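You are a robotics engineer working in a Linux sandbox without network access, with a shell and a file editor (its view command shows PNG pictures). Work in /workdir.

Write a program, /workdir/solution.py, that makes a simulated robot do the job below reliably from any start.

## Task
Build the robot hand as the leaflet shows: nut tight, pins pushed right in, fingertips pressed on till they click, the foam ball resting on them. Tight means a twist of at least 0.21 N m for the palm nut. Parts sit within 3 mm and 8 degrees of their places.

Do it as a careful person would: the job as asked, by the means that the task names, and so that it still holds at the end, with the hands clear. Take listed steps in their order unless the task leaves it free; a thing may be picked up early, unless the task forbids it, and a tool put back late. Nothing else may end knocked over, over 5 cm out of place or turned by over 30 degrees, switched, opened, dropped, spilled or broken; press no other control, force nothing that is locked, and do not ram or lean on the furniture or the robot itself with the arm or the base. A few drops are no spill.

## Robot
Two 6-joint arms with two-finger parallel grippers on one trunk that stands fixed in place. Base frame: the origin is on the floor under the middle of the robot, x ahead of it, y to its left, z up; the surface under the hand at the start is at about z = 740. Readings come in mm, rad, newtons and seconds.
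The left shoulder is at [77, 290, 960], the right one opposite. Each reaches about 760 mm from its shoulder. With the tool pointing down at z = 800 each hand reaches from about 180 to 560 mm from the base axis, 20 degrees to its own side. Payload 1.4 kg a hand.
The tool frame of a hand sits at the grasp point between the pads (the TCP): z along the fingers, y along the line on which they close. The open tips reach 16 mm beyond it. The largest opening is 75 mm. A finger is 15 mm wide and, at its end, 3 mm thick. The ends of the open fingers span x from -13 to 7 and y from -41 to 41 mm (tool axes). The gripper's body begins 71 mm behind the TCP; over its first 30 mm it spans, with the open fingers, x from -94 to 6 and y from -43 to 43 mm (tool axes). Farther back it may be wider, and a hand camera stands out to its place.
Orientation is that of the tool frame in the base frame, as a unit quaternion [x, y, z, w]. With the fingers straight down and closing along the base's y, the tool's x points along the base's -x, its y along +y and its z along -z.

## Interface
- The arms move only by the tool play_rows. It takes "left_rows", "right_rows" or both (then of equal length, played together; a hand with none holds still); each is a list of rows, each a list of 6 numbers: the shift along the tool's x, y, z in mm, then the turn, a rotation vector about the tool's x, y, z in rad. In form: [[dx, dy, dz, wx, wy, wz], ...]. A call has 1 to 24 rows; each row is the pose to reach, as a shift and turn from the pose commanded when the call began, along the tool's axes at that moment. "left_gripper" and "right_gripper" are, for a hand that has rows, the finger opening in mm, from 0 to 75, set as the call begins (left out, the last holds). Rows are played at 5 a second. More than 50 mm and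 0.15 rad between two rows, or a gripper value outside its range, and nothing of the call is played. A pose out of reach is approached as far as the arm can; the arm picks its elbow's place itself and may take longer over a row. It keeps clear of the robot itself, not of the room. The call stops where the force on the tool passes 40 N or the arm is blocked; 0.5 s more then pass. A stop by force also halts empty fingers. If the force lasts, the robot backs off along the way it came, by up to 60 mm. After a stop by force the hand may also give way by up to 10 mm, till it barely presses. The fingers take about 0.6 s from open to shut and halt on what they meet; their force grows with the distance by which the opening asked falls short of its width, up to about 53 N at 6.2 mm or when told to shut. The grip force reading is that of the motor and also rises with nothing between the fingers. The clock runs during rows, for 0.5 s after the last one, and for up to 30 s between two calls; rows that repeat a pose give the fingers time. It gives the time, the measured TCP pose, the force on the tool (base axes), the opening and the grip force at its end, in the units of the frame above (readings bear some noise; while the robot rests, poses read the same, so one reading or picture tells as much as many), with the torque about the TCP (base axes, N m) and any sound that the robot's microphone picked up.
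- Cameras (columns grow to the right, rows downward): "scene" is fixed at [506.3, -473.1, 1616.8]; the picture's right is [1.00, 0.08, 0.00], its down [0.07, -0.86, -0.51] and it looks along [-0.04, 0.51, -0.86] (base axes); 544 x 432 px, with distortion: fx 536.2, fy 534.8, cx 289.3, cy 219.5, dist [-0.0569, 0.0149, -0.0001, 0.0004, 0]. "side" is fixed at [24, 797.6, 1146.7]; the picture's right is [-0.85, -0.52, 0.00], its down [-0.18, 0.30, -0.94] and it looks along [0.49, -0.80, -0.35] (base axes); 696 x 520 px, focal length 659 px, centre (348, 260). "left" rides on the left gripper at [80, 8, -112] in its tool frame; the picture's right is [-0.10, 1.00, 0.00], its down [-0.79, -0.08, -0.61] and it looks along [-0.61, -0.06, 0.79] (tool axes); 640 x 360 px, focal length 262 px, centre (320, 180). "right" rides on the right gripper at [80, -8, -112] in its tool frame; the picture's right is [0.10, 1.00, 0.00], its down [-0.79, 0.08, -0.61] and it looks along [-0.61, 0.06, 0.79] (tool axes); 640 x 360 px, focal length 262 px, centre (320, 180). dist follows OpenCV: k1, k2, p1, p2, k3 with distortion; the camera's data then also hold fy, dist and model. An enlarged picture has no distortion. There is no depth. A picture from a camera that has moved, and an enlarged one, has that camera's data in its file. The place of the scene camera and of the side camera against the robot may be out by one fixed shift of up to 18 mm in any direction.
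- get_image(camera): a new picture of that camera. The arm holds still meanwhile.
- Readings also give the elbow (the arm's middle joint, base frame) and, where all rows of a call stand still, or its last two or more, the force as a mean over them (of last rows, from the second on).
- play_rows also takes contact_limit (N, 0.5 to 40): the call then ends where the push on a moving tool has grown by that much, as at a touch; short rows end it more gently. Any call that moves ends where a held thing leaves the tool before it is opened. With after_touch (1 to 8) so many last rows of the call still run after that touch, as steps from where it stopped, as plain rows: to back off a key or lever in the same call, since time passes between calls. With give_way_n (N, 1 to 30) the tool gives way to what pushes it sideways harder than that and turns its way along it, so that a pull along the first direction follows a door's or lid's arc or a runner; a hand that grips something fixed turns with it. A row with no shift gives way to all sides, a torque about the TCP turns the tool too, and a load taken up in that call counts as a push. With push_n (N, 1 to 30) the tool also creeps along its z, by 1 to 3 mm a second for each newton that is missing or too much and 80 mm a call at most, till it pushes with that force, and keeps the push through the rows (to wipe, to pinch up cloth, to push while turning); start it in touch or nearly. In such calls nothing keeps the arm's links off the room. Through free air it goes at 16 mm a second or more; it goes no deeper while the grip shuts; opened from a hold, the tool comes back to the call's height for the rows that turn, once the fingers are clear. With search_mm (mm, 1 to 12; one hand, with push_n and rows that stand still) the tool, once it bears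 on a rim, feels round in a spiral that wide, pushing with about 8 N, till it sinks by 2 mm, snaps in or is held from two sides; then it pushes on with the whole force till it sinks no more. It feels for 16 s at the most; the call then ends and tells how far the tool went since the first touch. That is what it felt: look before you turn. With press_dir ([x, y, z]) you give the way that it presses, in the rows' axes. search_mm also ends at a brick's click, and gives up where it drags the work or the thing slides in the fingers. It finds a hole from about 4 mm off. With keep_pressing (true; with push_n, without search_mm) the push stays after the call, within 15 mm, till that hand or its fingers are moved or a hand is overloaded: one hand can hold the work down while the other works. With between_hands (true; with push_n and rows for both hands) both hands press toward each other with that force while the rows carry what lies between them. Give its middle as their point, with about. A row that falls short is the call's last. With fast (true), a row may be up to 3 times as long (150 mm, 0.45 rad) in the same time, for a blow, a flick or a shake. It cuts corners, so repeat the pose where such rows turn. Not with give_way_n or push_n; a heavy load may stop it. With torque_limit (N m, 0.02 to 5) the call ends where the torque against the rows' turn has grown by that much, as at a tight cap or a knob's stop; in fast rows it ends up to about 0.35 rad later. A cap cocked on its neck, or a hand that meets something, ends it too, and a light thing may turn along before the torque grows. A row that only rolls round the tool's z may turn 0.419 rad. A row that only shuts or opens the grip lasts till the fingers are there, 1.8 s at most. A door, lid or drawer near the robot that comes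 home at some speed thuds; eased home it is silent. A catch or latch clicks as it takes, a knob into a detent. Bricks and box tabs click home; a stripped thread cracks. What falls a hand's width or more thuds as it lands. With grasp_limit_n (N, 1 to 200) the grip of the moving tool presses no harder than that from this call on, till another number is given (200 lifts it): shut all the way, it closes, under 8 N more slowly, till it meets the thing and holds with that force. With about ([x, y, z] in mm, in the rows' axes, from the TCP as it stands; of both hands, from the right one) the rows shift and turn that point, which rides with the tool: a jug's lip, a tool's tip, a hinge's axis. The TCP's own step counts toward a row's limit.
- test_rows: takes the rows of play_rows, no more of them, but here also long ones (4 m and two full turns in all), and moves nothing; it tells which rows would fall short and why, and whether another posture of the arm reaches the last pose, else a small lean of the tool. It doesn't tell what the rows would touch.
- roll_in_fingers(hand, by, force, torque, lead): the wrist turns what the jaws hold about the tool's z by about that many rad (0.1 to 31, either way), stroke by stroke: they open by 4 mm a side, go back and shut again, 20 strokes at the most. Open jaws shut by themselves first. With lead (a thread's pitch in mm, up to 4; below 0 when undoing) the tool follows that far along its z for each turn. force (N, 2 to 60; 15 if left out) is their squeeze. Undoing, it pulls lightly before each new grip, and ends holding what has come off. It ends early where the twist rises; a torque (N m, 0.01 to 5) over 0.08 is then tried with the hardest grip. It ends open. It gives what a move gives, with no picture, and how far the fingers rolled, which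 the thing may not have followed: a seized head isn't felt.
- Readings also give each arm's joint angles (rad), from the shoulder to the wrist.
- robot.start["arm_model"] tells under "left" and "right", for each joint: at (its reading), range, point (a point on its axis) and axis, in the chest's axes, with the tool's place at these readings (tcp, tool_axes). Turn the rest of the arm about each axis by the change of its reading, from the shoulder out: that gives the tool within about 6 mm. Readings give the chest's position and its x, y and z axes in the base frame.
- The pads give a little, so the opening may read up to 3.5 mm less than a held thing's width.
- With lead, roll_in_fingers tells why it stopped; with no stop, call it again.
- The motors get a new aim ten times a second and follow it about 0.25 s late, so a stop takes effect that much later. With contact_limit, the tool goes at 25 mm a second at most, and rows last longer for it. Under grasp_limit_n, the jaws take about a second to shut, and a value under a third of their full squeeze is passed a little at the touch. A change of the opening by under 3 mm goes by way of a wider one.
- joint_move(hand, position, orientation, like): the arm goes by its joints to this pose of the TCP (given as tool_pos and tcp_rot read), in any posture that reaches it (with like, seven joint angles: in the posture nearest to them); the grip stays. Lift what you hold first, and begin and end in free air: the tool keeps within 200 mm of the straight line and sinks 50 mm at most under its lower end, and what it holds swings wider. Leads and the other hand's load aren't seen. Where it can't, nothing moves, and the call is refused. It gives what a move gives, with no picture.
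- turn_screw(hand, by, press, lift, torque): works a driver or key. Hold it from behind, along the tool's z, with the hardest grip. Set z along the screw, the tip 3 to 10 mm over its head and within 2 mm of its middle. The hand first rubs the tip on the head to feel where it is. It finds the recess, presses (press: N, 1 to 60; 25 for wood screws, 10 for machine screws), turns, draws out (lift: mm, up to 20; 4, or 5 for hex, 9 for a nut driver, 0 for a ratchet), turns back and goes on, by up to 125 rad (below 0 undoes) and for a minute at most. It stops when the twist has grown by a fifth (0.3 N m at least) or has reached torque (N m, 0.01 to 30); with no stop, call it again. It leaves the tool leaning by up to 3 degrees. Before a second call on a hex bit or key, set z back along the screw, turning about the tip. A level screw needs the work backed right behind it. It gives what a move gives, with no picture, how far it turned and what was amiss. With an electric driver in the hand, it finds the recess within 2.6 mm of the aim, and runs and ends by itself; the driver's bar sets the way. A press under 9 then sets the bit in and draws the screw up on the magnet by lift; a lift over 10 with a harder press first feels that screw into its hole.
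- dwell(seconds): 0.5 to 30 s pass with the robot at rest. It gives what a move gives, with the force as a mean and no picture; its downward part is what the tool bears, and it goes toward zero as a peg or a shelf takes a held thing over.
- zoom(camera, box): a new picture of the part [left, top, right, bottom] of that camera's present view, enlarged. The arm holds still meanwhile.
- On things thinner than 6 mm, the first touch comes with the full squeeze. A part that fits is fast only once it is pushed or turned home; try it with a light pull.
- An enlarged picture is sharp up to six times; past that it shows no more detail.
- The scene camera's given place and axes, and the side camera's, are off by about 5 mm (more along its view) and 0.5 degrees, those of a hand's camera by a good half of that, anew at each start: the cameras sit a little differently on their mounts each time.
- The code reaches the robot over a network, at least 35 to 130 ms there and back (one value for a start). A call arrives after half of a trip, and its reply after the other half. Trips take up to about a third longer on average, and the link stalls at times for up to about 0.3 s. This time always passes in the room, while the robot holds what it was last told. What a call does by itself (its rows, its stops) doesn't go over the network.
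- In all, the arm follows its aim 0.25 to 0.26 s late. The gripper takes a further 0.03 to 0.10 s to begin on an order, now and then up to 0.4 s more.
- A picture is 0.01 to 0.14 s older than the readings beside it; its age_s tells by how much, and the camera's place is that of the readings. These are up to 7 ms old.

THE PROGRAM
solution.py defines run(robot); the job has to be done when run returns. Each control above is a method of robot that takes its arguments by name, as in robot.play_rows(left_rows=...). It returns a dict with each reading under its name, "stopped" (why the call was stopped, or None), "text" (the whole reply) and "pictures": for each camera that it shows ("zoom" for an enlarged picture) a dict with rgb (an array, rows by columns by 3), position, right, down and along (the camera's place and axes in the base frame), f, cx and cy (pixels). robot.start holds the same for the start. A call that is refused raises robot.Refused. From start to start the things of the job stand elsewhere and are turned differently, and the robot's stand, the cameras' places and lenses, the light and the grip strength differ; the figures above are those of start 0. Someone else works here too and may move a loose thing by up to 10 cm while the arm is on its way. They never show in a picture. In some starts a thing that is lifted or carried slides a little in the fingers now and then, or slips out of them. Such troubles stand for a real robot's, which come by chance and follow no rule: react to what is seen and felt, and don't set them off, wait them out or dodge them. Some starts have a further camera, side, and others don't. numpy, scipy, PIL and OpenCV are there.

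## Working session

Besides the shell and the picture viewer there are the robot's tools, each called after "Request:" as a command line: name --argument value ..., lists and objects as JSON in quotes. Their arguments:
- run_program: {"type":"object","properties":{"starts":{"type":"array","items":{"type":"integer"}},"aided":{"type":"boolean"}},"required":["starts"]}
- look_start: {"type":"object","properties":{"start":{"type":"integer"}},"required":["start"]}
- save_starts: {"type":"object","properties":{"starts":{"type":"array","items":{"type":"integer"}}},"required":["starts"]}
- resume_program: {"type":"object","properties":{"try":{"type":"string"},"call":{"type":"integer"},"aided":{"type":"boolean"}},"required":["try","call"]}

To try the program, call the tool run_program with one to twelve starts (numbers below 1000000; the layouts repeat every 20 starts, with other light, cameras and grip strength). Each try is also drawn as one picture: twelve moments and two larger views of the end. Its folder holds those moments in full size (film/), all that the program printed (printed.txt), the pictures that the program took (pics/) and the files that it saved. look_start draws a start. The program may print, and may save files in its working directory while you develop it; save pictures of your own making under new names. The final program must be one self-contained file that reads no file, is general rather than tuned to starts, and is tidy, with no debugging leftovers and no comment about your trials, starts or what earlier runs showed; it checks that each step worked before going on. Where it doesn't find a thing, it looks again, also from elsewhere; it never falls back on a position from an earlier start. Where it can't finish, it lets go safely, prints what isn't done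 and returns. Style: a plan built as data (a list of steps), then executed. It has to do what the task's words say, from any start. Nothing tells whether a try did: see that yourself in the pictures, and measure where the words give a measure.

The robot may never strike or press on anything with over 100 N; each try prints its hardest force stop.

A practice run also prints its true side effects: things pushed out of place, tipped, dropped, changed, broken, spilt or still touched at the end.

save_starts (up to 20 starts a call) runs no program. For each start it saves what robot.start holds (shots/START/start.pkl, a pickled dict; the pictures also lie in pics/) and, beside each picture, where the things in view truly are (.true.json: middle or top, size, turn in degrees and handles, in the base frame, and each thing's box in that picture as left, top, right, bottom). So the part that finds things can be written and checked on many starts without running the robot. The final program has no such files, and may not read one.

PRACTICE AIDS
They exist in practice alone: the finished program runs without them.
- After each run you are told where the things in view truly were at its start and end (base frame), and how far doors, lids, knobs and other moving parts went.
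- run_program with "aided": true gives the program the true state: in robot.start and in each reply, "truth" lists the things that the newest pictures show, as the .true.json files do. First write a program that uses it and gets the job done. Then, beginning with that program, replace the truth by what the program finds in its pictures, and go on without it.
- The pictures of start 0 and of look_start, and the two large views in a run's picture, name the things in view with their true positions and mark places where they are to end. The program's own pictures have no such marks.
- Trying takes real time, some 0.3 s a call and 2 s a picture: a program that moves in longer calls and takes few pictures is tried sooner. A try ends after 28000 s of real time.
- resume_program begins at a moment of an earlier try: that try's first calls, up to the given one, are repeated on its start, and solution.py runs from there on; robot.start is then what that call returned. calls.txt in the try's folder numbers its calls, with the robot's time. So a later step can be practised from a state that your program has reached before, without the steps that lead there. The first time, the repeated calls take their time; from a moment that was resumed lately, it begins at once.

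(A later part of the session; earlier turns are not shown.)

```bash
cd /workdir; cat src/i_work.py
```

```text
# ---------------------------------------------------------------- getting about and looking

LOOKS = ((0, 0, 0), (0, 85, 0), (30, 50, 25), (40, 0, 0), (30, -50, -25), (0, -85, 0), (-25, 0, 0))
LOOKOUTS = ((330, 100), (330, 400), (550, 400), (550, 100))
PARKED = 80


def folded(arm, degrees):
    """The tool's pose with the arm drawn in and swung to its own side."""
    swung = standing(*arm.chain.foot, np.sign(arm.chain.foot[1]) * degrees * DEG, TABLE + 290)
    return swung @ shift(240) @ turn(-EY * 25 * DEG) @ DOWN


class Scout:
    """Takes the arms through free air, one at a time, and finds things with the cameras."""

    def __init__(self, robot):
        self.robot, self.arms = robot, [Arm(robot, side) for side in ("left", "right")]
        self.bench, self.out = Bench(self.arms), list(self.arms)
        self.scene = camera_pose(robot.start["pictures"]["scene"])
        for arm, other in permutations(self.arms):
            links = other.chain.links(other.joints(folded(other, PARKED)))
            joints = [carry(links[j], other.chain.points[j]) for j in (1, 2, 3)]
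            arm.neighbour = balls(np.linspace(joints[:2], joints[1:], 7).reshape(-1, 3), 56)

    def travel(self, arm, T, opening=None):
        for other in self.arms:
            if other is not arm:
                self.park(other)
        self.out = [arm]
        self.fly(arm, T, opening)

    def fly(self, arm, T, opening=None):
        """Takes the tool to T. Empty jaws narrow first, where nothing is between them, or widen on arrival."""
        change, cloud = 0 if opening is None or arm.held else opening - arm.width, self.bench.cloud(arm.held)
        if change < -1:
            free = [room(arm, gripper(width), arm.goal, cloud) for width in np.linspace(arm.width, opening, 6)]
            if min(free) < min(free[0], 7):
                self.fly(arm, folded(arm, PARKED))
            arm.set_jaws(opening)
        shape = gripper(arm.width)
        if arm.held:
            shape.add(arm.held.kind.shape, arm.grip.T)
        arm.sweep(route(arm, T, shape, cloud))
        if change > 1:
            arm.set_jaws(opening)
        if arm.held:
            arm.held.T = arm.T @ arm.grip.T

    def park(self, arm):
        if arm in self.out:
            self.fly(arm, folded(arm, PARKED))
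            self.out.remove(arm)

    def viewpoint(self, arm, centre, distance, pitch=0, roll=0, lean=0):
        """A pose from which the hand's camera sees a point past the jaws, leaning more if it is far."""
        cloud, sight = self.bench.cloud(arm.held), unit((0, -0.34, 1))
        for more in range(14):
            T = turn(EZ * heading(centre[:2] - arm.chain.foot)) @ turn(-EY * (pitch + 4 * more) * DEG)
            T = T @ turn(EX * lean * DEG) @ DOWN @ turn(EZ * roll * DEG)
            T = shift(*centre) @ T @ shift(*-carry(arm.camera, sight * (distance + 8 * more)))
            if arm.slack(T) > 0.03 and room(arm, gripper(75), T, cloud) >= FAR:
                return T
        return None

    def overview(self):
        """The scene camera's view, with the arms out of its way."""
        view = View(self.robot.start["pictures"]["scene"], self.scene)
        for arm in (a for a in self.arms if not a.held):
            self.park(arm)
        for arm in self.arms:
            wrist = view.project(carry(arm.T, arm.chain.wrist))
            if not self.out and np.linalg.norm(np.subtract(*view.on_level([wrist, view.centre], TABLE))) < 600:
                self.travel(arm, folded(arm, -PARKED))
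        return View(mosaic(self.robot, "scene", 3), self.scene)

    def glances(self, stations):
        """Wide views from the hands, over each (arm, place) that can be reached."""
        for arm, place in stations:
            T = self.viewpoint(arm, np.r_[place[:2], TABLE], 400 if arm.held else 340)
            if T is not None:
                with suppress(Setback):
                    self.travel(arm, T, 75)
                    arm.calm()
                    view = View(mosaic(self.robot, arm.side, 2), arm.T @ arm.camera)
                    view.colours[shadow(view, jaws(arm.width), arm.T, 2)] = KNOWN
                    yield view

    def search(self, found, near=None):
        """Looks near a place, then from the scene camera, then from all round, till found(view) holds."""
        close = [(arm, near) for arm in self.out if near is not None]
        around = [(arm, (x, y * np.sign(arm.chain.foot[1]))) for arm in [a for a in self.arms if a.held] or self.arms
                  for x, y in LOOKOUTS]
        return any(map(found, self.glances(close))) or found(self.overview()) or any(map(found, self.glances(around)))

    def muster(self, kinds, near=None):
        """Makes sure that the places of all parts of these kinds are known."""
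        if any(map(self.bench.missing, kinds)) and not self.search(lambda v: self.bench.discover(v, kinds, True), near):
            raise Setback("not to be found: " + ", ".join(k.name for k in kinds if self.bench.missing(k)))

    def calibrate(self, arm):
        """Learns an arm's errors by looking at the wrist base from several sides."""
        base = self.bench.base
        arm.earlier, arm.sightings = arm.sightings or arm.earlier, []
        for distance, look in product((230, 300), LOOKS):
            known = len(arm.sightings + arm.earlier)
            T = self.viewpoint(arm, base.centre, distance + 50 * (known < 2), *look)
            if T is None or distance > 230 and len(arm.sightings) > 5:
                continue
            with suppress(Setback):
                self.travel(arm, T, 75)
                reach = (60, 40, 25)[min(known, 2)]
                view = arm.look(base.centre, 60 + reach)
                eye = view.T[:3, 3]
                for seen in slide(view, BASE.shape, [base.T], reach=reach, grain=2):
                    T = shift(*eye) @ swing(base.centre - eye, carry(seen, BASE.middle) - eye) @ shift(*-eye) @ base.T
                    fit = Fit(T, doubt(T, T, 15, 6))
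                    fit = self.bench.measure(arm, view, [base], fit, 10, spun(T, T[:3, 3], T[:3, 2], (0, 4, -4, 8, -8)))
                    for _ in range(2):
                        fit = self.bench.measure(arm, view, [base], Fit(fit.T, doubt(T, T, 15, 6)))
                    if fit.score > GOOD:
                        arm.learn(base.T @ inv(fit.T) @ arm.T)
        if len(arm.sightings) < 3:
            arm.sightings = []
            raise Astray(f"the {arm.side} hand does not see the wrist base", base)

    def locate(self, arm, reach):
        """Measures what is built, from where the hand is, and gives the view."""
        bench, (centre, radius) = self.bench, self.bench.extent()
        view = arm.look(centre, radius + reach)
        level = standing(*centre[:2], heading(bench.base.T[:3, 0]))
        prior = Fit(level, doubt(level, shift(*centre), (reach / 2, reach / 2, 2), (0.5, 0.5, reach / 3)))
        guesses = spun(level, centre, EZ, np.linspace(-reach / 2, reach / 2, 5))
        fit = bench.measure(arm, view, bench.body, prior, reach, guesses)
        if fit.length > 20 and fit.score < GOOD - 0.05:
            if reach < 20:
                return self.locate(arm, 20)
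            raise Astray("the hand that is being built is not where it was", bench.base)
        bench.move(bench.base, fit.T)
        return view

    def sight(self, arm, part, known=None):
        """Measures a loose part where it rests, afresh or adding to an earlier fit."""
        level = shift(*part.centre)
        view = arm.look(part.centre, part.kind.radius + (6 if known else 22))
        if known:
            fit = self.bench.measure(arm, view, [part], Fit(part.T, known.doubt + doubt(part.T, level, 0.5, 0.3)), 4)
        else:
            prior = Fit(part.T, doubt(part.T, level, (15, 15, 3), (1, 1, 10)))
            fit = self.bench.measure(arm, view, [part], prior, 22, spun(part.T, part.centre, EZ, (0, 5, -5)))
        if fit.score < GOOD:
            if known:
                return self.sight(arm, part)
            raise Astray(f"the {part.kind.name} is not where it was", part)
        part.T = fit.T
        if not known and (part.kind is NUT or part.kind.waist and part.rolls):
            T = fit.T @ shift(z=2 * part.kind.waist) @ DOWN
            other = self.bench.measure(arm, view, [part], Fit(T, doubt(T, level, 2, 1)))
            if other.score ** 2 * other.length > fit.score ** 2 * fit.length:
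                part.T = other.T
                raise Setback(f"the {part.kind.name} lies the other way round")
        return fit

    def inspect(self, arm, part, home):
        """Looks from where it shows best how far a part that was built in stands from home."""
        bench, kind = self.bench, part.kind
        centre, radius = bench.extent()

        def telling(T):
            view = View(arm.lens, T @ arm.camera)
            screens = [*bench.screens(view, part.centre, kind.radius, part), Shape().add(jaws(75), T)]
            return np.sum(Trace(view, kind.shape, home, screens).slopes(home)[:, 2] ** 2)

        poses = [self.viewpoint(arm, centre, 140 + 1.3 * radius, *look) for look in LOOKS]
        for T in sorted((T for T in poses if T is not None), key=telling)[:-4:-1]:
            self.travel(arm, T, 75)
            seat, part.built = inv(bench.base.T) @ home, False
            try:
                view = self.locate(arm, 20)
            finally:
                part.T = home = bench.base.T @ seat
                part.built = True
            starts = [home @ shift(z=height) for height in np.arange(0, kind.depth + 3, 2)]
            fits = [bench.measure(arm, view, [part], Fit(T, doubt(T, T, (0.5, 0.5, 1.5), 2))) for T in starts]
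            fit = max(fits, key=lambda f: f.score)
            if fit.score > GOOD:
                part.T = fit.T
                return (inv(home) @ fit.T)[2, 3]
        return np.inf


# ---------------------------------------------------------------- handling parts

GENTLE = 7.0
LIFTING_REACH = 560.0
THREAD, PITCH, TIGHT = 8.0, 1.25, 0.31


def nearest_like(kind, T, near):
    """Of the poses of a part that look like T, the one that is turned least from near."""
    spin = heading((inv(T) @ near)[:3, 0])
    return T @ turn(EZ * (spin if kind.fold >= 6 else spin - wrap(spin, 2 * np.pi / kind.fold)))


class Handler(Scout):
    """Picks parts up, puts them down and puts them in their seats."""

    def __init__(self, robot):
        super().__init__(robot)
        self.way, self.shunned = None, []

    def ways(self, options):
        """Each (arm, grasp); those that went wrong in this step are liked less."""
        found = []
        for arm, grasp in product(self.arms, options):
            failures = sum(a is arm and g.tool is grasp.tool for a, g in self.shunned)
            found.append((arm, replace(grasp, cost=grasp.cost + 0.6 * failures)))
        return found

    def source(self, part, options=None, cloud=None):
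        cloud = self.bench.cloud(part) if cloud is None else cloud
        return Site(self.ways(options or part.rest.grasps), part.T @ part.kind.turns, EZ * part.kind.hover, cloud)

    def nearest_foot(self, part):
        return min((arm.chain.foot for arm in self.arms), key=lambda foot: np.linalg.norm(foot - part.centre[:2]))

    def ways_out(self, part):
        """Directions that bring a part nearer or to where it can be grasped; along or square to one that can roll."""
        foot, cloud, taken = self.nearest_foot(part), self.bench.cloud(part), []
        places = self.bench.free_places(part.kind.radius + 22, cloud)
        reach, apart, move = cdist([foot, self.bench.base.T[:2, 3], part.centre[:2]], places)
        places = places[(np.abs(reach - 450) < 150) & (apart > 150) & (np.abs(move - 170) < 130)]
        far = np.linalg.norm(foot - part.centre[:2]) > 620
        for way in sorted(([foot] if far else places) - part.centre[:2], key=np.linalg.norm):
            angle = heading(way) - part.rolls * wrap(heading(way) - heading(part.T[:3, 2]), np.pi / 2)
            if all(np.cos(angle - other) < 0.8 for other in taken):
                if far or self.source(replace(part, T=shift(*way) @ part.T), cloud=cloud).choice():
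                    taken.append(angle)
                    yield turn(EZ * angle)[:3, 0]

    def poke(self, part, cloud):
        """The holds of the shut jaws' tip on top of a part, before and after it is dragged."""
        skin = carry(part.T, part.kind.skin)
        top = skin[skin[:, 2] > np.percentile(skin[:, 2], 80) - 1]
        pokes = [replace(poke, cost=poke.cost + 3 * (part.rolls and abs(poke.tool[1, 2]) > 0.1)) for poke in POKES]
        for way in self.ways_out(part):
            spot = top[np.argsort(np.linalg.norm(top - top.mean(0) + 9 * way - 6 * EZ, axis=1))[:6]].mean(0)
            place = inv(part.T) @ shift(*spot) @ turn(EZ * heading(way))
            ways = self.ways([replace(poke, tool=place @ poke.tool) for poke in pokes])
            holds = transfer(*(Site(ways, shift(*way * far) @ part.T[None], 40 * EZ, cloud) for far in (0, 70)))[1:]
            if holds[0]:
                return holds
        return None, None

    def drag(self, part, hold, end):
        """Drags a part under the jaws' tip. A tall one tips, so the tip eases off early and lets it lie down."""
        arm, way = hold.arm, unit((end.T - hold.T)[:3, 3])
        self.reach_for(part, replace(hold, opening=0))
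        arm.glide(arm.goal, rows=6, load=wrench(-EZ * 4))
        arm.glide(shift(*way * (15 if part.centre[2] > TABLE + 20 else 45)) @ arm.goal, 3)
        arm.glide(shift(*way * 25) @ arm.goal, 3, load=wrench(EZ))
        arm.retreat = shift(z=40) @ arm.goal
        raise Astray(f"the {part.kind.name} had to be dragged within reach", part)

    def unblock(self, part):
        """Makes room for a grasp on a part: puts a neighbour aside or, failing that, drags the part itself."""
        loose = [p for p in self.bench.parts if not p.built and p.rest is not UPRIGHT and gap(p.T, part.T)[0] < 250]
        for dragging, other in product((False, True), sorted(loose, key=lambda p: gap(p.T, part.T)[0])):
            cloud = self.bench.cloud(part, other)
            holds = self.poke(part, cloud) if dragging and part in loose else [self.source(part, cloud=cloud).choice()]
            if holds[0] and other is part:
                return self.drag(part, *holds)
            if holds[0] and self.source(other).choice():
                hulls = [carry(h.T @ h.grasp.tool, gripper(h.opening).skin(12)) for h in holds]
                return self.put_aside(other, reserved=[balls(np.vstack(hulls), 2)])
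        raise Setback(f"no hand gets at the {part.kind.name}")

    def stops(self, part, rest, cloud):
        """Poses in which a part could be put down, nearby and all over, each with its like poses."""
        kind, places = part.kind, self.bench.free_places(part.kind.radius + 22, cloud)
        places = places[cdist(places, [arm.chain.foot for arm in self.arms]).min(1) < 660]
< truncated lines 284-285 >
...places = np.vstack([places[nearest[:40]], places[::len(places) // 100 + 1]])
        if not len(places):
            raise Setback(f"no room to put the {kind.name} down")
        return np.array([T @ kind.turns for place in places for T in kind.resting(rest, place, 30 * DEG)])

    def reach_for(self, part, hold):
        """Brings the open jaws round a part, measuring it on the way down."""
        arm, grasp = self.way = hold.arm, hold.grasp
        tool, fit = inv(part.T) @ hold.T @ grasp.tool, None
        self.travel(arm, shift(z=hold.hover) @ part.T @ tool, hold.opening)
        arm.retreat, arm.clear = arm.goal, hold.opening
        for height in (18, 0):
            if part.built and part.kind is not BASE:
                self.locate(arm, 6)
            else:
                fit = self.sight(arm, part, fit)
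            arm.settle(shift(z=height) @ part.T @ tool, 3 if height else 1.2)
        arm.retreat = shift(z=hold.hover) @ arm.goal
        return tool

    def seize(self, part, hold):
        """Shuts the jaws on a part, at first gently lest it shoot away; gives the tool's pose in the part's frame."""
        arm, part.T = hold.arm, hold.T
        tool = self.reach_for(part, hold)
        if gap(arm.T, arm.goal)[0] > 6:
            raise Setback(f"the jaws do not get round the {part.kind.name}")
        for squeeze in (GENTLE, part.kind.squeeze):
            arm.set_jaws(0, squeeze)
        if abs(arm.width + 1 - hold.grasp.width) > 3.5:
            raise Setback(f"the jaws missed the {part.kind.name}")
        return tool

    def lanes(self, base):
        """The ways to slide the wrist base in: the cost, the hold, the poses on the way and the parts in the way."""
        loose = [p for p in self.bench.parts if not p.built]
        for arm, swerve in product(self.arms, np.radians((0, 20, -20, 40, -40))):
            inward = np.r_[arm.chain.foot - base.centre[:2], 0]
            move = carry(turn(EZ * swerve), inward - (LIFTING_REACH - 40) * unit(inward)) / np.cos(swerve)
            poses = np.array([shift(*move * share) @ base.T for share in np.linspace(0, 1, 5)])
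            apart = {p: cdist(poses[:, :2, 3], carry(p.T, p.kind.skin)[:, :2]).min(1) for p in loose}
            blockers = [p for p in loose if apart[p].min() < min(apart[p][0], 100 if p.rest is UPRIGHT else 75)]
            if not any(p.rest is UPRIGHT for p in blockers):
                ways, cloud = [way for way in self.ways(TOWS) if way[0] is arm], self.bench.cloud(base, *blockers)
                sites = [Site(ways, T[None], EZ * BASE.hover, cloud) for T in poses[::2]]
                cost, way = min((sum(site.cost(way) for site in sites), way) for way in range(len(ways)))
                if np.isfinite(cost):
                    yield cost + 0.01 * np.linalg.norm(move) + 0.5 * len(blockers), sites[0].best(way), poses, blockers

    def tow(self, base, hold, poses, blockers):
        """Clears a lane and slides the wrist base along it by its post, bearing some of its weight."""
        arm, move = hold.arm, (poses[-1] - poses[0])[:3, 3]
        swept = Shape().add(BASE.shape).add(gripper(hold.opening), hold.grasp.tool).skin(12)
        for part in blockers:
            self.put_aside(part, reserved=[balls(carry(T, swept), 2) for T in poses])
        self.seize(base, hold)
        start, arm.retreat = arm.T, shift(*move) @ arm.retreat
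        arm.glide(arm.goal, rows=4, load=wrench(0.35 * BASE.weight * (EZ + unit(move))))
        arm.glide(shift(*move) @ arm.goal, 5)
        base.T = shift(*(arm.T - start)[:2, 3]) @ base.T
        arm.back_off()

    def pick(self, part, hold):
        arm, tool = hold.arm, self.seize(part, hold)
        grip = inv(arm.T) @ part.T
        pinch = carry(grip @ tool, (0, 0, 9))
        grip = shift(pinch[0], 0, pinch[2]) @ swing((grip @ tool)[:3, 1], EY) @ shift(*-pinch) @ grip
        start, weight = arm.T[2, 3], wrench(EZ * part.kind.weight)
        if part.kind is BASE:
            arm.glide(arm.goal, rows=4, load=0.7 * weight)
            arm.load, arm.retreat = weight, None
        else:
            for rise in (16, 12, 8):
                if arm.T[2, 3] < start + 6:
                    arm.glide(shift(z=rise) @ arm.goal, 6, load=weight)
            if arm.T[2, 3] < start + 6:
                raise Setback(f"the {part.kind.name} does not come up")
        arm.held, arm.origin = part, replace(hold, T=part.T)
        arm.grip = Fit(grip, doubt(grip, shift(z=9), (0.7, 0.4, 0.7), 1))
        arm.back_off()

    def put_down(self, hold):
        arm = hold.arm
        self.travel(arm, shift(z=hold.hover) @ hold.T @ inv(arm.grip.T))
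        with suppress(Setback):
            self.check_grip(arm)
        tool, arm.retreat, arm.clear = hold.T @ inv(arm.grip.T), arm.goal, hold.opening
        arm.settle(shift(z=8) @ tool, 2)
        arm.glide(shift(z=-3) @ tool, 2.5, load=NO_LOAD)
        arm.held.T, arm.held = shift(*(arm.T - tool)[:2, 3]) @ hold.T, None
        arm.back_off()

    def spare(self, part, ways, rest, reserved=(), tilts=()):
        """The holds on a part at the places that are free and not reserved. From a tilt it settles by itself."""
        cloud = np.vstack([self.bench.cloud(part), *reserved])
        poses = self.stops(part, rest, cloud).reshape(-1, 4, 4)
        if tilts:
            level = poses[np.abs(poses[:, 2, 1]) < 0.1]
            poses = (level[:, None] @ spun(EYE, part.kind.middle, EY, tilts)).reshape(-1, 4, 4)
        site = Site(ways, poses, EZ * part.kind.hover, cloud)
        site.efforts += toll(poses, part.T) + 0.06 * np.resize(np.abs(tilts), len(poses))
        return site

    def put_aside(self, part, rest=None, **more):
        spare = partial(self.spare, ways=self.ways(part.rest.grasps), rest=rest or part.rest, **more)
        self.put_down(self.fetch(part, spare))

    def put_back(self, arm):
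        """Frees a hand: a finger that stood goes back where it stood, anything else on the table."""
        part = arm.held
        rest = part.kind.rest(arm.origin.T)
        if rest is UPRIGHT:
            self.insert(arm.origin)
            part.T, arm.held = arm.origin.T, None
            return arm.back_off()
        hold = self.spare(part, [(arm, arm.origin.grasp)], rest).choice()
        if not hold:
            raise Setback(f"no way to put the {part.kind.name} down")
        self.put_down(hold)

    def stand_up(self, part):
        """Turns a part that has fallen back into its usual rest, a quarter turn at a time."""
        rests = part.kind.rests
        while part.rest is not rests[0] and rests[0] is not UPRIGHT:
            self.put_aside(part, rests[rests.index(part.rest) - 1], tilts=(-12, -6, 0, 6, 12))

    def journey(self, part, source, seat):
        """The cost of taking a part to a site, the two holds of the first leg, and whether that is the only one."""
        cost, take, leave = transfer(source, seat)
        if cost > 1.5 and part.rest is not UPRIGHT:
            detour, first, stop = relay(source, seat, self.stops(part, part.rest, source.cloud))
            if detour + DETOUR < cost:
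                return detour + DETOUR, first, stop, False
        return cost, take, leave, True

    def fetch(self, part, target):
        """Picks a part up in a grasp that suits target(part), if need be by way of stops on the table."""
        for _ in range(5):
            source = self.source(part)
            if source.choice() is None:
                self.unblock(part)
                continue
            take, leave, direct = self.journey(part, source, target(part))[1:]
            if not take:
                break
            self.pick(part, take)
            if direct:
                return leave
            self.put_down(leave)
        raise Setback(f"no grasp takes the {part.kind.name} to its place")

    def check_grip(self, arm, far=True):
        """Measures how the part sits between the jaws; it may have slid or turned there."""
        part = arm.held
        view = arm.look(carry(arm.T @ arm.grip.T, part.kind.middle), part.kind.radius + 8)
        part.T = arm.T @ arm.grip.T

        def measured(shifts, turns, *search):
            slip = doubt(arm.grip.T, shift(z=9), (shifts, 0.3, shifts), (0.5, turns, 0.5))
            return self.bench.measure(arm, view, [part], Fit(part.T, arm.grip.doubt + slip), *search)

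        best = measured(0.7, 1.5)
        if best.length < 20:
            return
        sight = unit(part.centre - view.T[:3, 3])
        for span, margin in ((4, 1.08), (10, 1.25))[:1 + (far and best.score < GOOD)]:
            turned = spun(part.T, carry(arm.T, 9 * EZ), arm.T[:3, 1], np.linspace(-2.4 * span, 2.4 * span, 7))
            guesses = [shift(*sight * span * k) @ T for k in (0, 0.8, -0.8) for T in turned]
            slid = measured(0.7 * span, 1.3 * span, 2 * span, guesses)
            best = slid if slid.merit > best.merit * margin else best
        if best.score < GOOD - 0.1:
            raise Setback(f"the {part.kind.name} does not sit right in the jaws")
        part.T, arm.grip = best.T, Fit(inv(arm.T) @ best.T, best.doubt)

    def aim(self, arm, host, seat):
        """Measures the held part and its seat from close by; gives the part's pose at home."""
        self.check_grip(arm)
        part = arm.held
        mouth = carry(host.T @ seat @ shift(z=part.kind.depth / 2), part.kind.middle * (part.kind is not FINGER))
        view = arm.look(mouth, min(part.kind.radius + 25, 50))
        prior = Fit(host.T, doubt(host.T, shift(*mouth), 0.7, 0.3))
        if host.kind is FINGER:
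            prior.doubt += doubt(host.T, host.T @ shift(z=14), 0.2, (1, 2, 0.5))
            fit = self.bench.measure(arm, view, [host], prior, 7)
        else:
            fit = self.bench.measure(arm, view, [host, *(p for p in self.bench.body if p is not host)], prior)
        if fit.score < GOOD - 0.05:
            self.locate(arm, 6)
            fit.T = host.T
        return nearest_like(part.kind, fit.T @ seat, part.T)

    def press(self, arm, tool, out, aim, least):
        """Pushes the held part on by one stage, feeling round if it catches; tells whether it got there."""
        goal, across = shift(*out * aim) @ tool, swing(EZ, out)
        arm.glide(goal, 2, load=NO_LOAD)
        spiral = circle(1, 0, np.arange(20)) * 3.5 * np.sin(np.linspace(0, np.pi, 20))[:, None]
        for push, offsets in product(arm.held.kind.pushes, (np.zeros((2, 3)), spiral)):
            arm.follow([shift(*offset) @ goal for offset in carry(across, offsets)], wrench(-out * push))
            beside, short = np.split((arm.T - tool)[:3, 3] @ across[:3, :3], [2])
            if short < least:
                return np.linalg.norm(beside) < 5
        return False

    def push_home(self, arm, tool, home):
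        """The last push. Tells whether the part is seen at home or, if it is a fingertip, heard to snap on."""
        part, out = arm.held, home[:3, 2]
        if part.kind is TIP:
            for push in (6, 9, 12, 15, 18):
                arm.glide(tool, rows=2, load=wrench(-out * push))
                if "snap" in arm.heard or "click" in arm.heard:
                    arm.glide(tool, rows=2, load=wrench(-out * (push + 3)))
                    return True
            return False
        arm.glide(tool, rows=2, load=wrench(-out * part.kind.pushes[-1]))
        self.check_grip(arm, far=False)
        return (inv(home) @ part.T)[2, 3] < part.kind.sinks and angle_between(part.T[:3, 2], out) < 10 * DEG

    def insert(self, hold, host=None, seat=None):
        """Brings the held part before its seat on a host, or to the hold's own pose, and pushes it in gently."""
        arm, part, home = hold.arm, hold.arm.held, hold.T
        kind = part.kind
        self.travel(arm, home @ shift(z=kind.depth + 30) @ inv(arm.grip.T))
        arm.retreat, arm.clear, arm.heard = arm.goal, hold.opening, ""
        for nudge in np.multiply(kind.nudge, (0, 1, -1, 2, -2)):
            self.check_grip(arm)
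            if host:
                self.locate(arm, 6)
                home = nearest_like(kind, host.T @ seat, part.T)
                arm.settle(home @ shift(z=kind.depth + 13) @ inv(arm.grip.T), 1.5, 8)
                home = self.aim(arm, host, seat)
            out = home[:3, 2]
            tool = shift(*nudge * unit(np.cross(arm.T[:3, 1], out))) @ home @ inv(arm.grip.T)
            arm.settle(shift(*out * (kind.depth + 4)) @ tool, 0.8, 4)
            inside = all(self.press(arm, tool, out, *stage) for stage in kind.stages)
            if (inside or gap(arm.T, tool)[0] < kind.sinks) and self.push_home(arm, tool, home):
                break
            arm.glide(shift(*out * (kind.depth + 25)) @ tool, 4, load=arm.burden())
            caught = (arm.T - tool)[:3, 3] @ out < kind.depth - 1
            if caught:
                break
        else:
            raise Setback(f"the {kind.name} does not go in")
        arm.retreat = tool @ shift(z=-50) if hold.grasp.skew else shift(*out * (kind.depth + 30)) @ tool

    def screw(self, arm, nut, height):
        """Turns the nut down, stroke by stroke, till it takes a twist of TIGHT more than running free."""
        axis, tool = shift(*nut.T[:3, 3]), shift(z=-height) @ arm.goal

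        def at(angle, rise):
            return shift(z=rise) @ axis @ turn(EZ * angle) @ inv(axis) @ tool

        def twist():
            return arm.reply[f"{arm.side}_torque"][2]

        def end(way, angle=0.0):
            while arm.slack(at(angle + way, 4)) > 0.08 and room(arm, gripper(36), at(angle + way, 0), cloud) > 12:
                angle += way
            return angle

        cloud, idle = self.bench.cloud(*self.bench.built), []
        first, last = end(8 * DEG), end(-8 * DEG)
        for _ in range(int(1.6 * THREAD / PITCH * 2 * np.pi / max(first - last, 1)) + 2):
            middle = (first + last) / 2
            angle = heading((arm.T @ inv(at(middle, 0)))[:3, 0]) + middle
            arm.follow([at(a, height + 0.5) for a in np.linspace(angle, first, int(abs(first - angle) / 0.14) + 2)])
            arm.settle(arm.goal, 1.5)
            arm.set_jaws(0)
            stroke = np.linspace(first, last, int((first - last) / 0.14) + 2)
            heights = np.maximum(height - (first - stroke) * PITCH / (2 * np.pi), 0)
            arm.follow([at(a, h) for a, h in zip(stroke, heights)], wrench(-EZ * 2), torque_limit=0.2)
            height, free = heights[-1], np.median(idle or [0.05])
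            if arm.reply["stopped"] or twist() > free + 0.1:
                for _ in range(14):
                    before, further = twist(), axis @ turn(-EZ * 3 * DEG) @ inv(axis) @ arm.goal
                    arm.follow([further if arm.slack(further) > 0.02 else arm.goal] * 2)
                    if (before + twist()) / 2 > free + TIGHT:
                        return
            else:
                idle.append(twist())
            arm.follow([arm.T], NO_LOAD)
            arm.set_jaws(36)
        raise Setback("the nut does not get tight")
```

```bash
cd /workdir; cat src/g_reach.py; head -80 runs/045_start153/dev.txt | cut -c1-220
```

```text
# ---------------------------------------------------------------- reach, room and routes

FAR = 30.0
DETOUR = 0.8
BOARD = np.array([80, 0, -15])


def room(arm, shape, T, cloud):
    """The free space, up to FAR, between a cloud of balls and the arm with this shape at its tool."""
    cloud = np.vstack([cloud, arm.neighbour])
    local, points = carry(inv(T), cloud[:, :3]), shape.points()
    pad = FAR + cloud[:, 3:]
    near = ((local > points.min(0) - pad) & (local < points.max(0) + pad)).all(1)
    free = (shape.distance(local[near]) - cloud[near, 3] - 4 * (local[near, 2] < -60)).min() if near.any() else FAR
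    links = arm.chain.links(arm.rough_joints(T))
    read = links[-1] @ arm.chain.tool
    elbow, knuckle, hinge = (carry(T @ inv(read) @ links[j], arm.chain.points[j]) for j in (2, 3, 4))
    motor, high = hinge + 0.75 * (hinge - carry(T, arm.chain.wrist)), cloud[cloud[:, 2] > TABLE + 70]
    for bone in (elbow - knuckle, motor - knuckle):
        along = np.clip((high[:, :3] - knuckle) @ bone / (bone @ bone), 0, 1)
        apart = np.linalg.norm(high[:, :3] - knuckle - np.outer(along, bone), axis=1)
        free = min(free, (apart - high[:, 3]).min() - 48)
    above = carry(T, points[points[:, 2] < -40])[:, 2].min() - TABLE
    before = (carry(read, points) - arm.chain.points[0] - BOARD)[:, ::2].max(1).min() - 20
    return min(FAR, free, above, before)


@dataclass
class Hold:
    """An arm that has a part, at one of its like poses, in a grasp."""
    arm: Arm
    grasp: Grasp
    T: np.ndarray
    opening: float
    hover: float
    cost: float


def efforts(ways, poses, out):
    """How awkward each (arm, grasp) is with a part at each pose, coming and going along out."""
    table = []
    for arm, grasp in ways:
        tools = poses @ grasp.tool
        q = arm.rough_joints(tools)
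        above = (tools[..., 2, :3] @ WRIST.points().T).min(-1) + tools[..., 2, 3] > TABLE + 2
        tools[..., :3, 3] += out
        slack = np.minimum(arm.chain.slack(q), arm.slack(tools))
        bend = ((q - (arm.chain.low + arm.chain.high) / 2)[..., 4:] ** 2) @ (0.2, 0.03)
        square = np.abs((tools[..., :3, 1] * unit(out)).sum(-1)) < 0.2
        cost = grasp.cost / 2 + 8 * np.maximum(0.25 - slack, 0) ** 2 + bend
        table.append(np.where((square | grasp.skew) & above & (slack > 0.05), cost, np.inf))
    return np.array(table)


class Site:
    """The holds on a part at any of some poses, for each (arm, grasp)."""

    def __init__(self, ways, poses, out, cloud):
        self.ways, self.poses, self.out, self.cloud = ways, poses, out, cloud
        self.efforts, self.known = efforts(ways, poses, out), {}

    def best(self, way):
        """The best hold of a way that leaves room, or None."""
        if way not in self.known:
            self.known[way] = None
            for k in np.argsort(self.efforts[way])[:48]:
                if self.efforts[way, k] < self.cost(way):
                    self._try(way, k)
        return self.known[way]

    def cost(self, way):
        return self.best(way).cost if self.best(way) else np.inf

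    def choice(self):
        return self.best(min(range(len(self.ways)), key=self.cost))

    def _try(self, way, k):
        arm, grasp = self.ways[way]
        for play, penalty in ((20, 0), (9, 0.15)):
            shape, free = gripper(grasp.width + play).add(jaws(grasp.width)), FAR
            for share, rise, sway in ((0, 0, 0), (1, 0, 6), (0.25, 0, 0), (0.55, 0, 0), (1, 35, 6), (1, 80, 6)):
                if free > 1:
                    T = shift(*self.out * share + EZ * rise) @ self.poses[k] @ grasp.tool
                    free = min(free, room(arm, shape, T, self.cloud) - sway)
            cost = self.efforts[way, k] + penalty + 0.03 * max(7 - free, 0) ** 2
            if free > 1 and cost < self.cost(way):
                self.known[way] = Hold(arm, grasp, self.poses[k], grasp.width + play, self.out[2], cost)
            if free > 5:
                break


def transfer(source, target):
    """The least cost of taking a part from one site to another in one grasp, and the two holds."""
    bounds = source.efforts.min(1) + target.efforts.min(1)
    found = np.inf, None, None
    for way in np.argsort(bounds):
        if bounds[way] < found[0] and source.best(way) and source.cost(way) + target.cost(way) < found[0]:
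            found = source.cost(way) + target.cost(way), source.best(way), target.best(way)
    return found


def toll(poses, *ends):
    """The cost of carrying a part between each pose and the ends."""
    return sum(0.001 * np.linalg.norm((poses - T)[..., :2, 3], axis=-1) for T in ends)


def relay(source, target, stops, most=2):
    """The like for a way over the fewest of the stops, where the grasp or the arm changes; gives the first leg."""
    between, site = efforts(source.ways, stops, source.out).min(2), partial(Site, out=source.out, cloud=source.cloud)
    before, after = ((between.T + [end.cost(way) for way in range(len(end.ways))]).min(1) for end in (source, target))
    ends = source.poses[0], target.poses[0]
    tolls = toll(stops[:, 0], *ends) - toll(*ends)
    found, bounds = (np.inf, None, None), before + after + tolls
    for tries, k in enumerate(np.argsort(bounds)[:300]):
        if bounds[k] + 0.02 * tries >= found[0]:
            break
        stop = site(source.ways, stops[k])
        first, take, leave = transfer(source, stop)
        found = min(found, (first + transfer(stop, target)[0] + tolls[k], take, leave), key=lambda leg: leg[0])
    if np.isinf(found[0]) and most > 1:
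        for stop in (site(source.ways, stops[k]) for k in np.argsort(after + tolls)[:100]):
            last = transfer(stop, target)[0]
            if np.isfinite(last):
                first, take, leave = relay(source, stop, stops, most - 1)
                return first + DETOUR + last, take, leave
    return found


def paced(arm, stops, step):
    """Rows of joint angles through the stops, gentle at both ends."""
    fine = np.vstack([np.linspace(a, b, 8, endpoint=False) for a, b in zip(stops, stops[1:])] + [stops[-1]])
    poses = [arm.chain.forward(q) for q in fine]
    marks = np.cumsum([0] + [max(np.divide(gap(a, b), (step, 0.14))) + 1e-6 for a, b in zip(poses, poses[1:])])
    speeds = np.r_[0.4, 0.8, np.ones(max(0, int(marks[-1] - 1.5))), 0.8, 0.4, 0.1]
    wanted = np.cumsum(speeds) / speeds.sum() * marks[-1]
    return np.array([np.interp(wanted, marks, angles) for angles in fine.T]).T


def route(arm, goal, shape, cloud):
    """A path of joint angles to goal that keeps clear: straight, or higher and nearer to the arm's foot.

    A held part is kept low over the table for as long as there is room.
    """
    ends = [arm.goal, goal]
    end_room = [room(arm, shape, T, cloud) for T in ends]

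    def raised(T, rise, draw):
        inward = np.r_[unit(arm.chain.foot - T[:2, 3]), 0]
        moved = shift(*inward * min(draw, max(np.linalg.norm(arm.chain.foot - T[:2, 3]) - 250, 0)) + EZ * rise) @ T
        leaning = spun(moved, moved[:3, 3], np.cross(EZ, inward), range(0, 70, 4))
        return next((M for M in leaning if arm.slack(M) > min(0, arm.slack(T) - 0.01)), T)

    def shortfall(T):
        wanted = min(20, *(free - 1.5 + 0.1 * gap(T, end)[0] for free, end in zip(end_room, ends)))
        return max(0.0, wanted - room(arm, shape, T, cloud)) / max(wanted, 6)

    def ways():
        back, top = (ends[0] - goal)[:3, 3], max(T[2, 3] for T in ends)
        for rise, short in product((0, 30), (100, 150)):
            if arm.held and back[2] + rise < -30 and np.linalg.norm(back[:2]) > short:
                beside = shift(*unit(back[:2]) * short) @ goal
                yield raised(ends[0], rise, 0), raised(beside, back[2] + rise, 0), raised(beside, rise, 0)
        for rise, draw in sorted(product((0, 40, 80, 130, 190), (0, -60, 70, 150)), key=lambda d: np.abs(d).sum()):
            up, down = ([raised(T, 0.7 * (top + rise - T[2, 3]), 0), raised(T, top + rise - T[2, 3], draw)]
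                        for T in ends)
            yield *up, *down[::-1]

    tried = []
    for between in ways():
        if arm.slack(np.array(between)).min() < min(0, arm.slack(np.array(ends)).min() - 0.01):
            continue
        stops = [arm.joints(T) for T in (ends[0], *between, goal)]
        lack = max(shortfall(arm.true(q)) for q in paced(arm, stops, 18.0))
        tried.append((lack, stops))
        if lack == 0:
            break
    lack, stops = min(tried, key=lambda pair: pair[0])
    if lack > 0.9:
        raise Setback(f"no clear way for the {arm.side} arm")
    return paced(arm, stops, 10.0 if lack > 0.3 else arm.held.kind.pace if arm.held else 36.0)
=== saved after look over the table t=15 cpu=23 23
  fit 1 c27 t=45 l wrist base s=0.75 n=1316 d=[ 0.9 -0.3 -2.7] r=[-0.3 -0.   0.8] z=-0.9 tilt=[-0.5  1. ]
  fit 2 c27 t=45 l wrist base s=0.75 n=1316 d=[ 0. -0. -0.] r=[0. 0. 0.] z=-0.9 tilt=[-0.5  1. ]
  fit 3 c27 t=45 l wrist base s=0.75 n=1316 d=[ 0. -0. -0.] r=[-0. -0.  0.] z=-0.9 tilt=[-0.5  1. ]
  fit 4 c30 t=50 l wrist base s=0.71 n=1258 d=[ 0.2  0.5 -0.3] r=[ 0.2 -0.1 -0.3] z=0.3 tilt=[0.1 0.1]
  fit 5 c30 t=50 l wrist base s=0.71 n=1258 d=[0. 0. 0.] r=[ 0. -0.  0.] z=0.3 tilt=[0.1 0.1]
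  fit 6 c30 t=50 l wrist base s=0.71 n=1258 d=[0. 0. 0.] r=[-0. -0.  0.] z=0.3 tilt=[0.1 0.1]
  fit 7 c33 t=54 l wrist base s=0.72 n=1262 d=[0.2 0.2 1.4] r=[-0.5 -0.4 -0.1] z=0.2 tilt=[0.1 0.6]
  fit 8 c33 t=54 l wrist base s=0.72 n=1262 d=[ 0. -0. -0.] r=[0. 0. 0.] z=0.2 tilt=[0.1 0.6]
  fit 9 c33 t=54 l wrist base s=0.72 n=1262 d=[-0.  0. -0.] r=[ 0.  0. -0.] z=0.2 tilt=[0.1 0.6]
  fit 10 c36 t=57 l wrist base s=0.70 n=991 d=[-0.3 -0.6  1.2] r=[-0.4  0.  -0.3] z=-0.2 tilt=[0.3 0. ]
  fit 11 c36 t=57 l wrist base s=0.70 n=991 d=[-0.  0.  0.] r=[-0. -0. -0.] z=-0.2 tilt=[0.3 0. ]
  fit 12 c36 t=57 l wrist base s=0.70 n=991 d=[ 0. -0.  0.] r=[-0.  0. -0.] z=-0.2 tilt=[0.3 0. ]
  fit 13 c39 t=61 l wrist base s=0.73 n=1237 d=[ 0.5 -0.5  0.8] r=[-0.4 -0.1  0. ] z=-0.4 tilt=[0.1 0. ]
  fit 14 c39 t=61 l wrist base s=0.73 n=1236 d=[ 0. -0. -0.] r=[ 0. -0.  0.] z=-0.4 tilt=[0.1 0. ]
  fit 15 c39 t=61 l wrist base s=0.73 n=1237 d=[-0.  0.  0.] r=[-0. -0. -0.] z=-0.4 tilt=[0.1 0. ]
  fit 16 c42 t=65 l wrist base s=0.82 n=1232 d=[-0.1  0.1  0.8] r=[ 0.3 -0.1 -0.2] z=0.2 tilt=[0.2 0. ]
  fit 17 c42 t=65 l wrist base s=0.82 n=1232 d=[-0. -0. -0.] r=[-0. -0. -0.] z=0.2 tilt=[0.2 0. ]
  fit 18 c42 t=65 l wrist base s=0.82 n=1232 d=[ 0.  0. -0.] r=[-0.  0.  0.] z=0.2 tilt=[0.2 0. ]
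  fit 19 c45 t=70 l wrist base s=0.73 n=1315 d=[0.7 0.6 0.4] r=[ 0.3 -0.3  0.1] z=0.4 tilt=[-0.2  0. ]
  fit 20 c45 t=70 l wrist base s=0.73 n=1315 d=[-0.  0.  0.] r=[-0.  0. -0.] z=0.4 tilt=[-0.2  0. ]
  fit 21 c45 t=70 l wrist base s=0.73 n=1315 d=[-0.  0.  0.] r=[ 0. -0. -0.] z=0.4 tilt=[-0.2  0. ]
  fit 22 c51 t=85 r wrist base s=0.65 n=1236 d=[ 4.8  4.9 -8.8] r=[-0.3  1.4  1.9] z=-11.1 tilt=[1.8 0.8]
  fit 23 c51 t=85 r wrist base s=0.65 n=1236 d=[ 0.  0. -0.] r=[-0. -0.  0.] z=-11.1 tilt=[1.8 0.8]
  fit 24 c51 t=85 r wrist base s=0.65 n=1236 d=[ 0.  0. -0.] r=[-0. -0. -0.] z=-11.1 tilt=[1.8 0.8]
  fit 25 c54 t=89 r wrist base s=0.71 n=1272 d=[ 0.1  0.7 -0.6] r=[ 1.7 -0.6  0.7] z=-2.4 tilt=[ 0.1 -0.6]
  fit 26 c54 t=89 r wrist base s=0.71 n=1272 d=[ 0. -0. -0.] r=[ 0. -0. -0.] z=-2.4 tilt=[ 0.1 -0.6]
  fit 27 c54 t=89 r wrist base s=0.71 n=1272 d=[-0.  0.  0.] r=[-0. -0.  0.] z=-2.4 tilt=[ 0.1 -0.6]
  fit 28 c57 t=95 r wrist base s=0.24 n=1137 d=[ 0.4  3.1 -0.9] r=[-1.9  1.5  1.6] z=19.6 tilt=[-2.6 -2.3]
  fit 29 c57 t=95 r wrist base s=0.23 n=1139 d=[ 2.1  3.4 -2.1] r=[ 0.1 -0.7 -0.3] z=17.5 tilt=[-3.3 -2.3]
  fit 30 c57 t=95 r wrist base s=0.26 n=1145 d=[ 0.6  2.7 -1.3] r=[ 0.3 -2.  -2.5] z=16.3 tilt=[-5.4 -2.5]
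  fit 31 c60 t=98 r wrist base s=0.69 n=1234 d=[ 0.2 -1.8 -1.2] r=[-2.8  0.1 -2.5] z=6.6 tilt=[-0.8 -1.2]
  fit 32 c60 t=98 r wrist base s=0.69 n=1236 d=[-0. -0.  0.] r=[-0.  0. -0.] z=6.6 tilt=[-0.8 -1.2]
  fit 33 c60 t=98 r wrist base s=0.69 n=1236 d=[ 0.  0. -0.] r=[ 0. -0.  0.] z=6.6 tilt=[-0.8 -1.2]
  fit 34 c63 t=102 r wrist base s=0.68 n=1309 d=[ 0.7  0.6 -1.9] r=[-0.6 -1.4 -0.6] z=-0.1 tilt=[-0.6 -0.2]
  fit 35 c63 t=102 r wrist base s=0.68 n=1309 d=[-0.  0. -0.] r=[ 0. -0. -0.] z=-0.1 tilt=[-0.6 -0.2]
  fit 36 c63 t=102 r wrist base s=0.68 n=1309 d=[-0. -0.  0.] r=[-0.  0. -0.] z=-0.1 tilt=[-0.6 -0.2]
  fit 37 c66 t=107 r wrist base s=0.67 n=1221 d=[ 0.2 -0.4 -0.9] r=[-0.6  0.7  0. ] z=1.8 tilt=[0.  0.3]
  fit 38 c66 t=107 r wrist base s=0.67 n=1221 d=[-0. -0.  0.] r=[0. 0. 0.] z=1.8 tilt=[0.  0.3]
  fit 39 c66 t=107 r wrist base s=0.67 n=1221 d=[ 0.  0. -0.] r=[ 0. -0. -0.] z=1.8 tilt=[0.  0.3]
  fit 40 c69 t=110 r wrist base s=0.69 n=1185 d=[-0.1  1.3  0.3] r=[-0.1  0.2  0.2] z=0.4 tilt=[0.  0.2]
  fit 41 c69 t=110 r wrist base s=0.69 n=1185 d=[-0. -0.  0.] r=[0. 0. 0.] z=0.4 tilt=[0.  0.2]
  fit 42 c69 t=110 r wrist base s=0.69 n=1185 d=[ 0.  0. -0.] r=[ 0. -0.  0.] z=0.4 tilt=[0.  0.2]
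=== saved after take the arms' bearings t=110 cpu=28 69
=== saved after count the parts t=110 cpu=28 69
  fit 43 c76 t=134 l pin s=0.73 n=160 d=[-1.9  0.   3.2] r=[-1.6  1.1  0.2] z=10.1 tilt=[-56.7  -8.2]
    settle l within 3 calls 1 gap 2.9 lead [0 0 0 0 0 0]
  fit 44 c78 t=136 l pin s=0.80 n=160 d=[1.6 0.5 0. ] r=[-0.4  0.1  0.3] z=10.1 tilt=[-56.7  -8.5]
    settle l within 1.2 calls 3 gap 0.8 lead [-4  5 -3 -2 -5 -1]
  pick pin l lean -21 open 38 cost 0.38 w=17.0 at [233.7 -99.8]
  fit 45 c88 t=152 l pin* s=0.71 n=128 d=[ 0. -1. -0.] r=[-0.2 -0.1  0. ] z=51.8 tilt=[-0.  57.3]
  fit 46 c88 t=152 l pin* s=0.72 n=128 d=[ 0.  -1.  -0.1] r=[-0.2 -0.1  0. ] z=51.8 tilt=[-0.  57.3]
    settle l within 2 calls 2 gap 0.7 lead [-3  4 -2  1 -2 -3]
  put_down l lean -22 open 38 cost 0.27 at [224. -48.] yaw -90
  fit 47 c101 t=182 r pin s=0.71 n=160 d=[-2.6 -8.1 -2.4] r=[-0.5  0.2  0.7] z=3.7 tilt=[-49.9  28.2]
    settle r within 3 calls 1 gap 2.9 lead [0 0 0 0 0 0]
  fit 48 c103 t=183 r pin s=0.75 n=159 d=[ 2.1 -0.9 -0. ] r=[-0.5  0.1 -0.1] z=3.6 tilt=[-49.8  28.3]
    settle r within 1.2 calls 7 gap 7.5 lead [  6  30  11 -30  30  13]
!!! setback the jaws do not get round the pin seize < pick < g < fetch < put_aside < set_base < work
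  fit 49 c116 t=201 r pin s=0.72 n=158 d=[-0.4 -0.4 -1.2] r=[-0.2 -0.4  0.2] z=2.4 tilt=[-49.9  28.1]
    settle r within 3 calls 2 gap 1.0 lead [ 2  5  4 -5  1  1]
  fit 50 c119 t=202 r pin s=0.72 n=156 d=[ 1.  -0.1 -0.3] r=[-0.2  0.1 -0.1] z=2.0 tilt=[-49.9  28.2]
    settle r within 1.2 calls 7 gap 7.5 lead [ 11  30  18 -30  30  15]
!!! setback the jaws do not get round the pin seize < pick < g < fetch < put_aside < set_base < work
  fit 51 c132 t=221 r pin s=0.75 n=150 d=[-1.6  1.1  2.5] r=[ 0.8  0.6 -0.5] z=4.6 tilt=[-49.7  28.6]
    settle r within 3 calls 2 gap 1.7 lead [-1  5  3 -1 -4 -3]
  fit 52 c135 t=223 r pin s=0.82 n=150 d=[0.7 0.4 0.5] r=[-0.2  0.4  0.3] z=5.2 tilt=[-49.8  28.4]
    settle r within 1.2 calls 7 gap 6.8 lead [ 10  30  19 -30  30  18]
!!! setback the jaws do not get round the pin seize < pick < g < fetch < put_aside < set_base < work
  fit 53 c149 t=247 r pin s=0.69 n=161 d=[-11.    6.8  -1.1] r=[ 0.1 -0.1  0.1] z=4.1 tilt=[-49.9  28.2]
   call 150 play_rows None {'right hand out of reach, approached as far as the arm can': "row 3 (row 3: the arm would meet the robot's body; short by 3.0 mm and 0.0 rad)"}
!!! setback the right arm fell short play < follow < glide < settle < settle < reach_for < seize < pick < g < fetch < put_aside < set_base < work
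  fit 54 c159 t=283 l pin s=0.70 n=159 d=[10.2  1.5  5.8] r=[-0.4 -0.5  0.3] z=9.8 tilt=[-50.  28.]
    settle l within 3 calls 1 gap 1.8 lead [0 0 0 0 0 0]
  fit 55 c161 t=284 l pin s=0.74 n=159 d=[1.7 0.9 0.6] r=[-0.1 -0.1 -0. ] z=10.4 tilt=[-50.  28.]
    settle l within 1.2 calls 4 gap 1.7 lead [-5 -5  7 -6  2 -4]
  pick pin l lean -23 open 38 cost 0.16 w=17.0 at [235.7  10.9]
  fit 56 c172 t=297 l pin* s=0.76 n=128 d=[ 0.  -0.7  0.1] r=[-0.2  0.2 -0.1] z=46.2 tilt=[-0.4 57.3]
  fit 57 c172 t=297 l pin* s=0.76 n=128 d=[ 0.  -0.7  0.2] r=[-0.2  0.2 -0.1] z=46.2 tilt=[-0.5 57.3]
    settle l within 2 calls 1 gap 1.7 lead [0 0 0 0 0 0]
```

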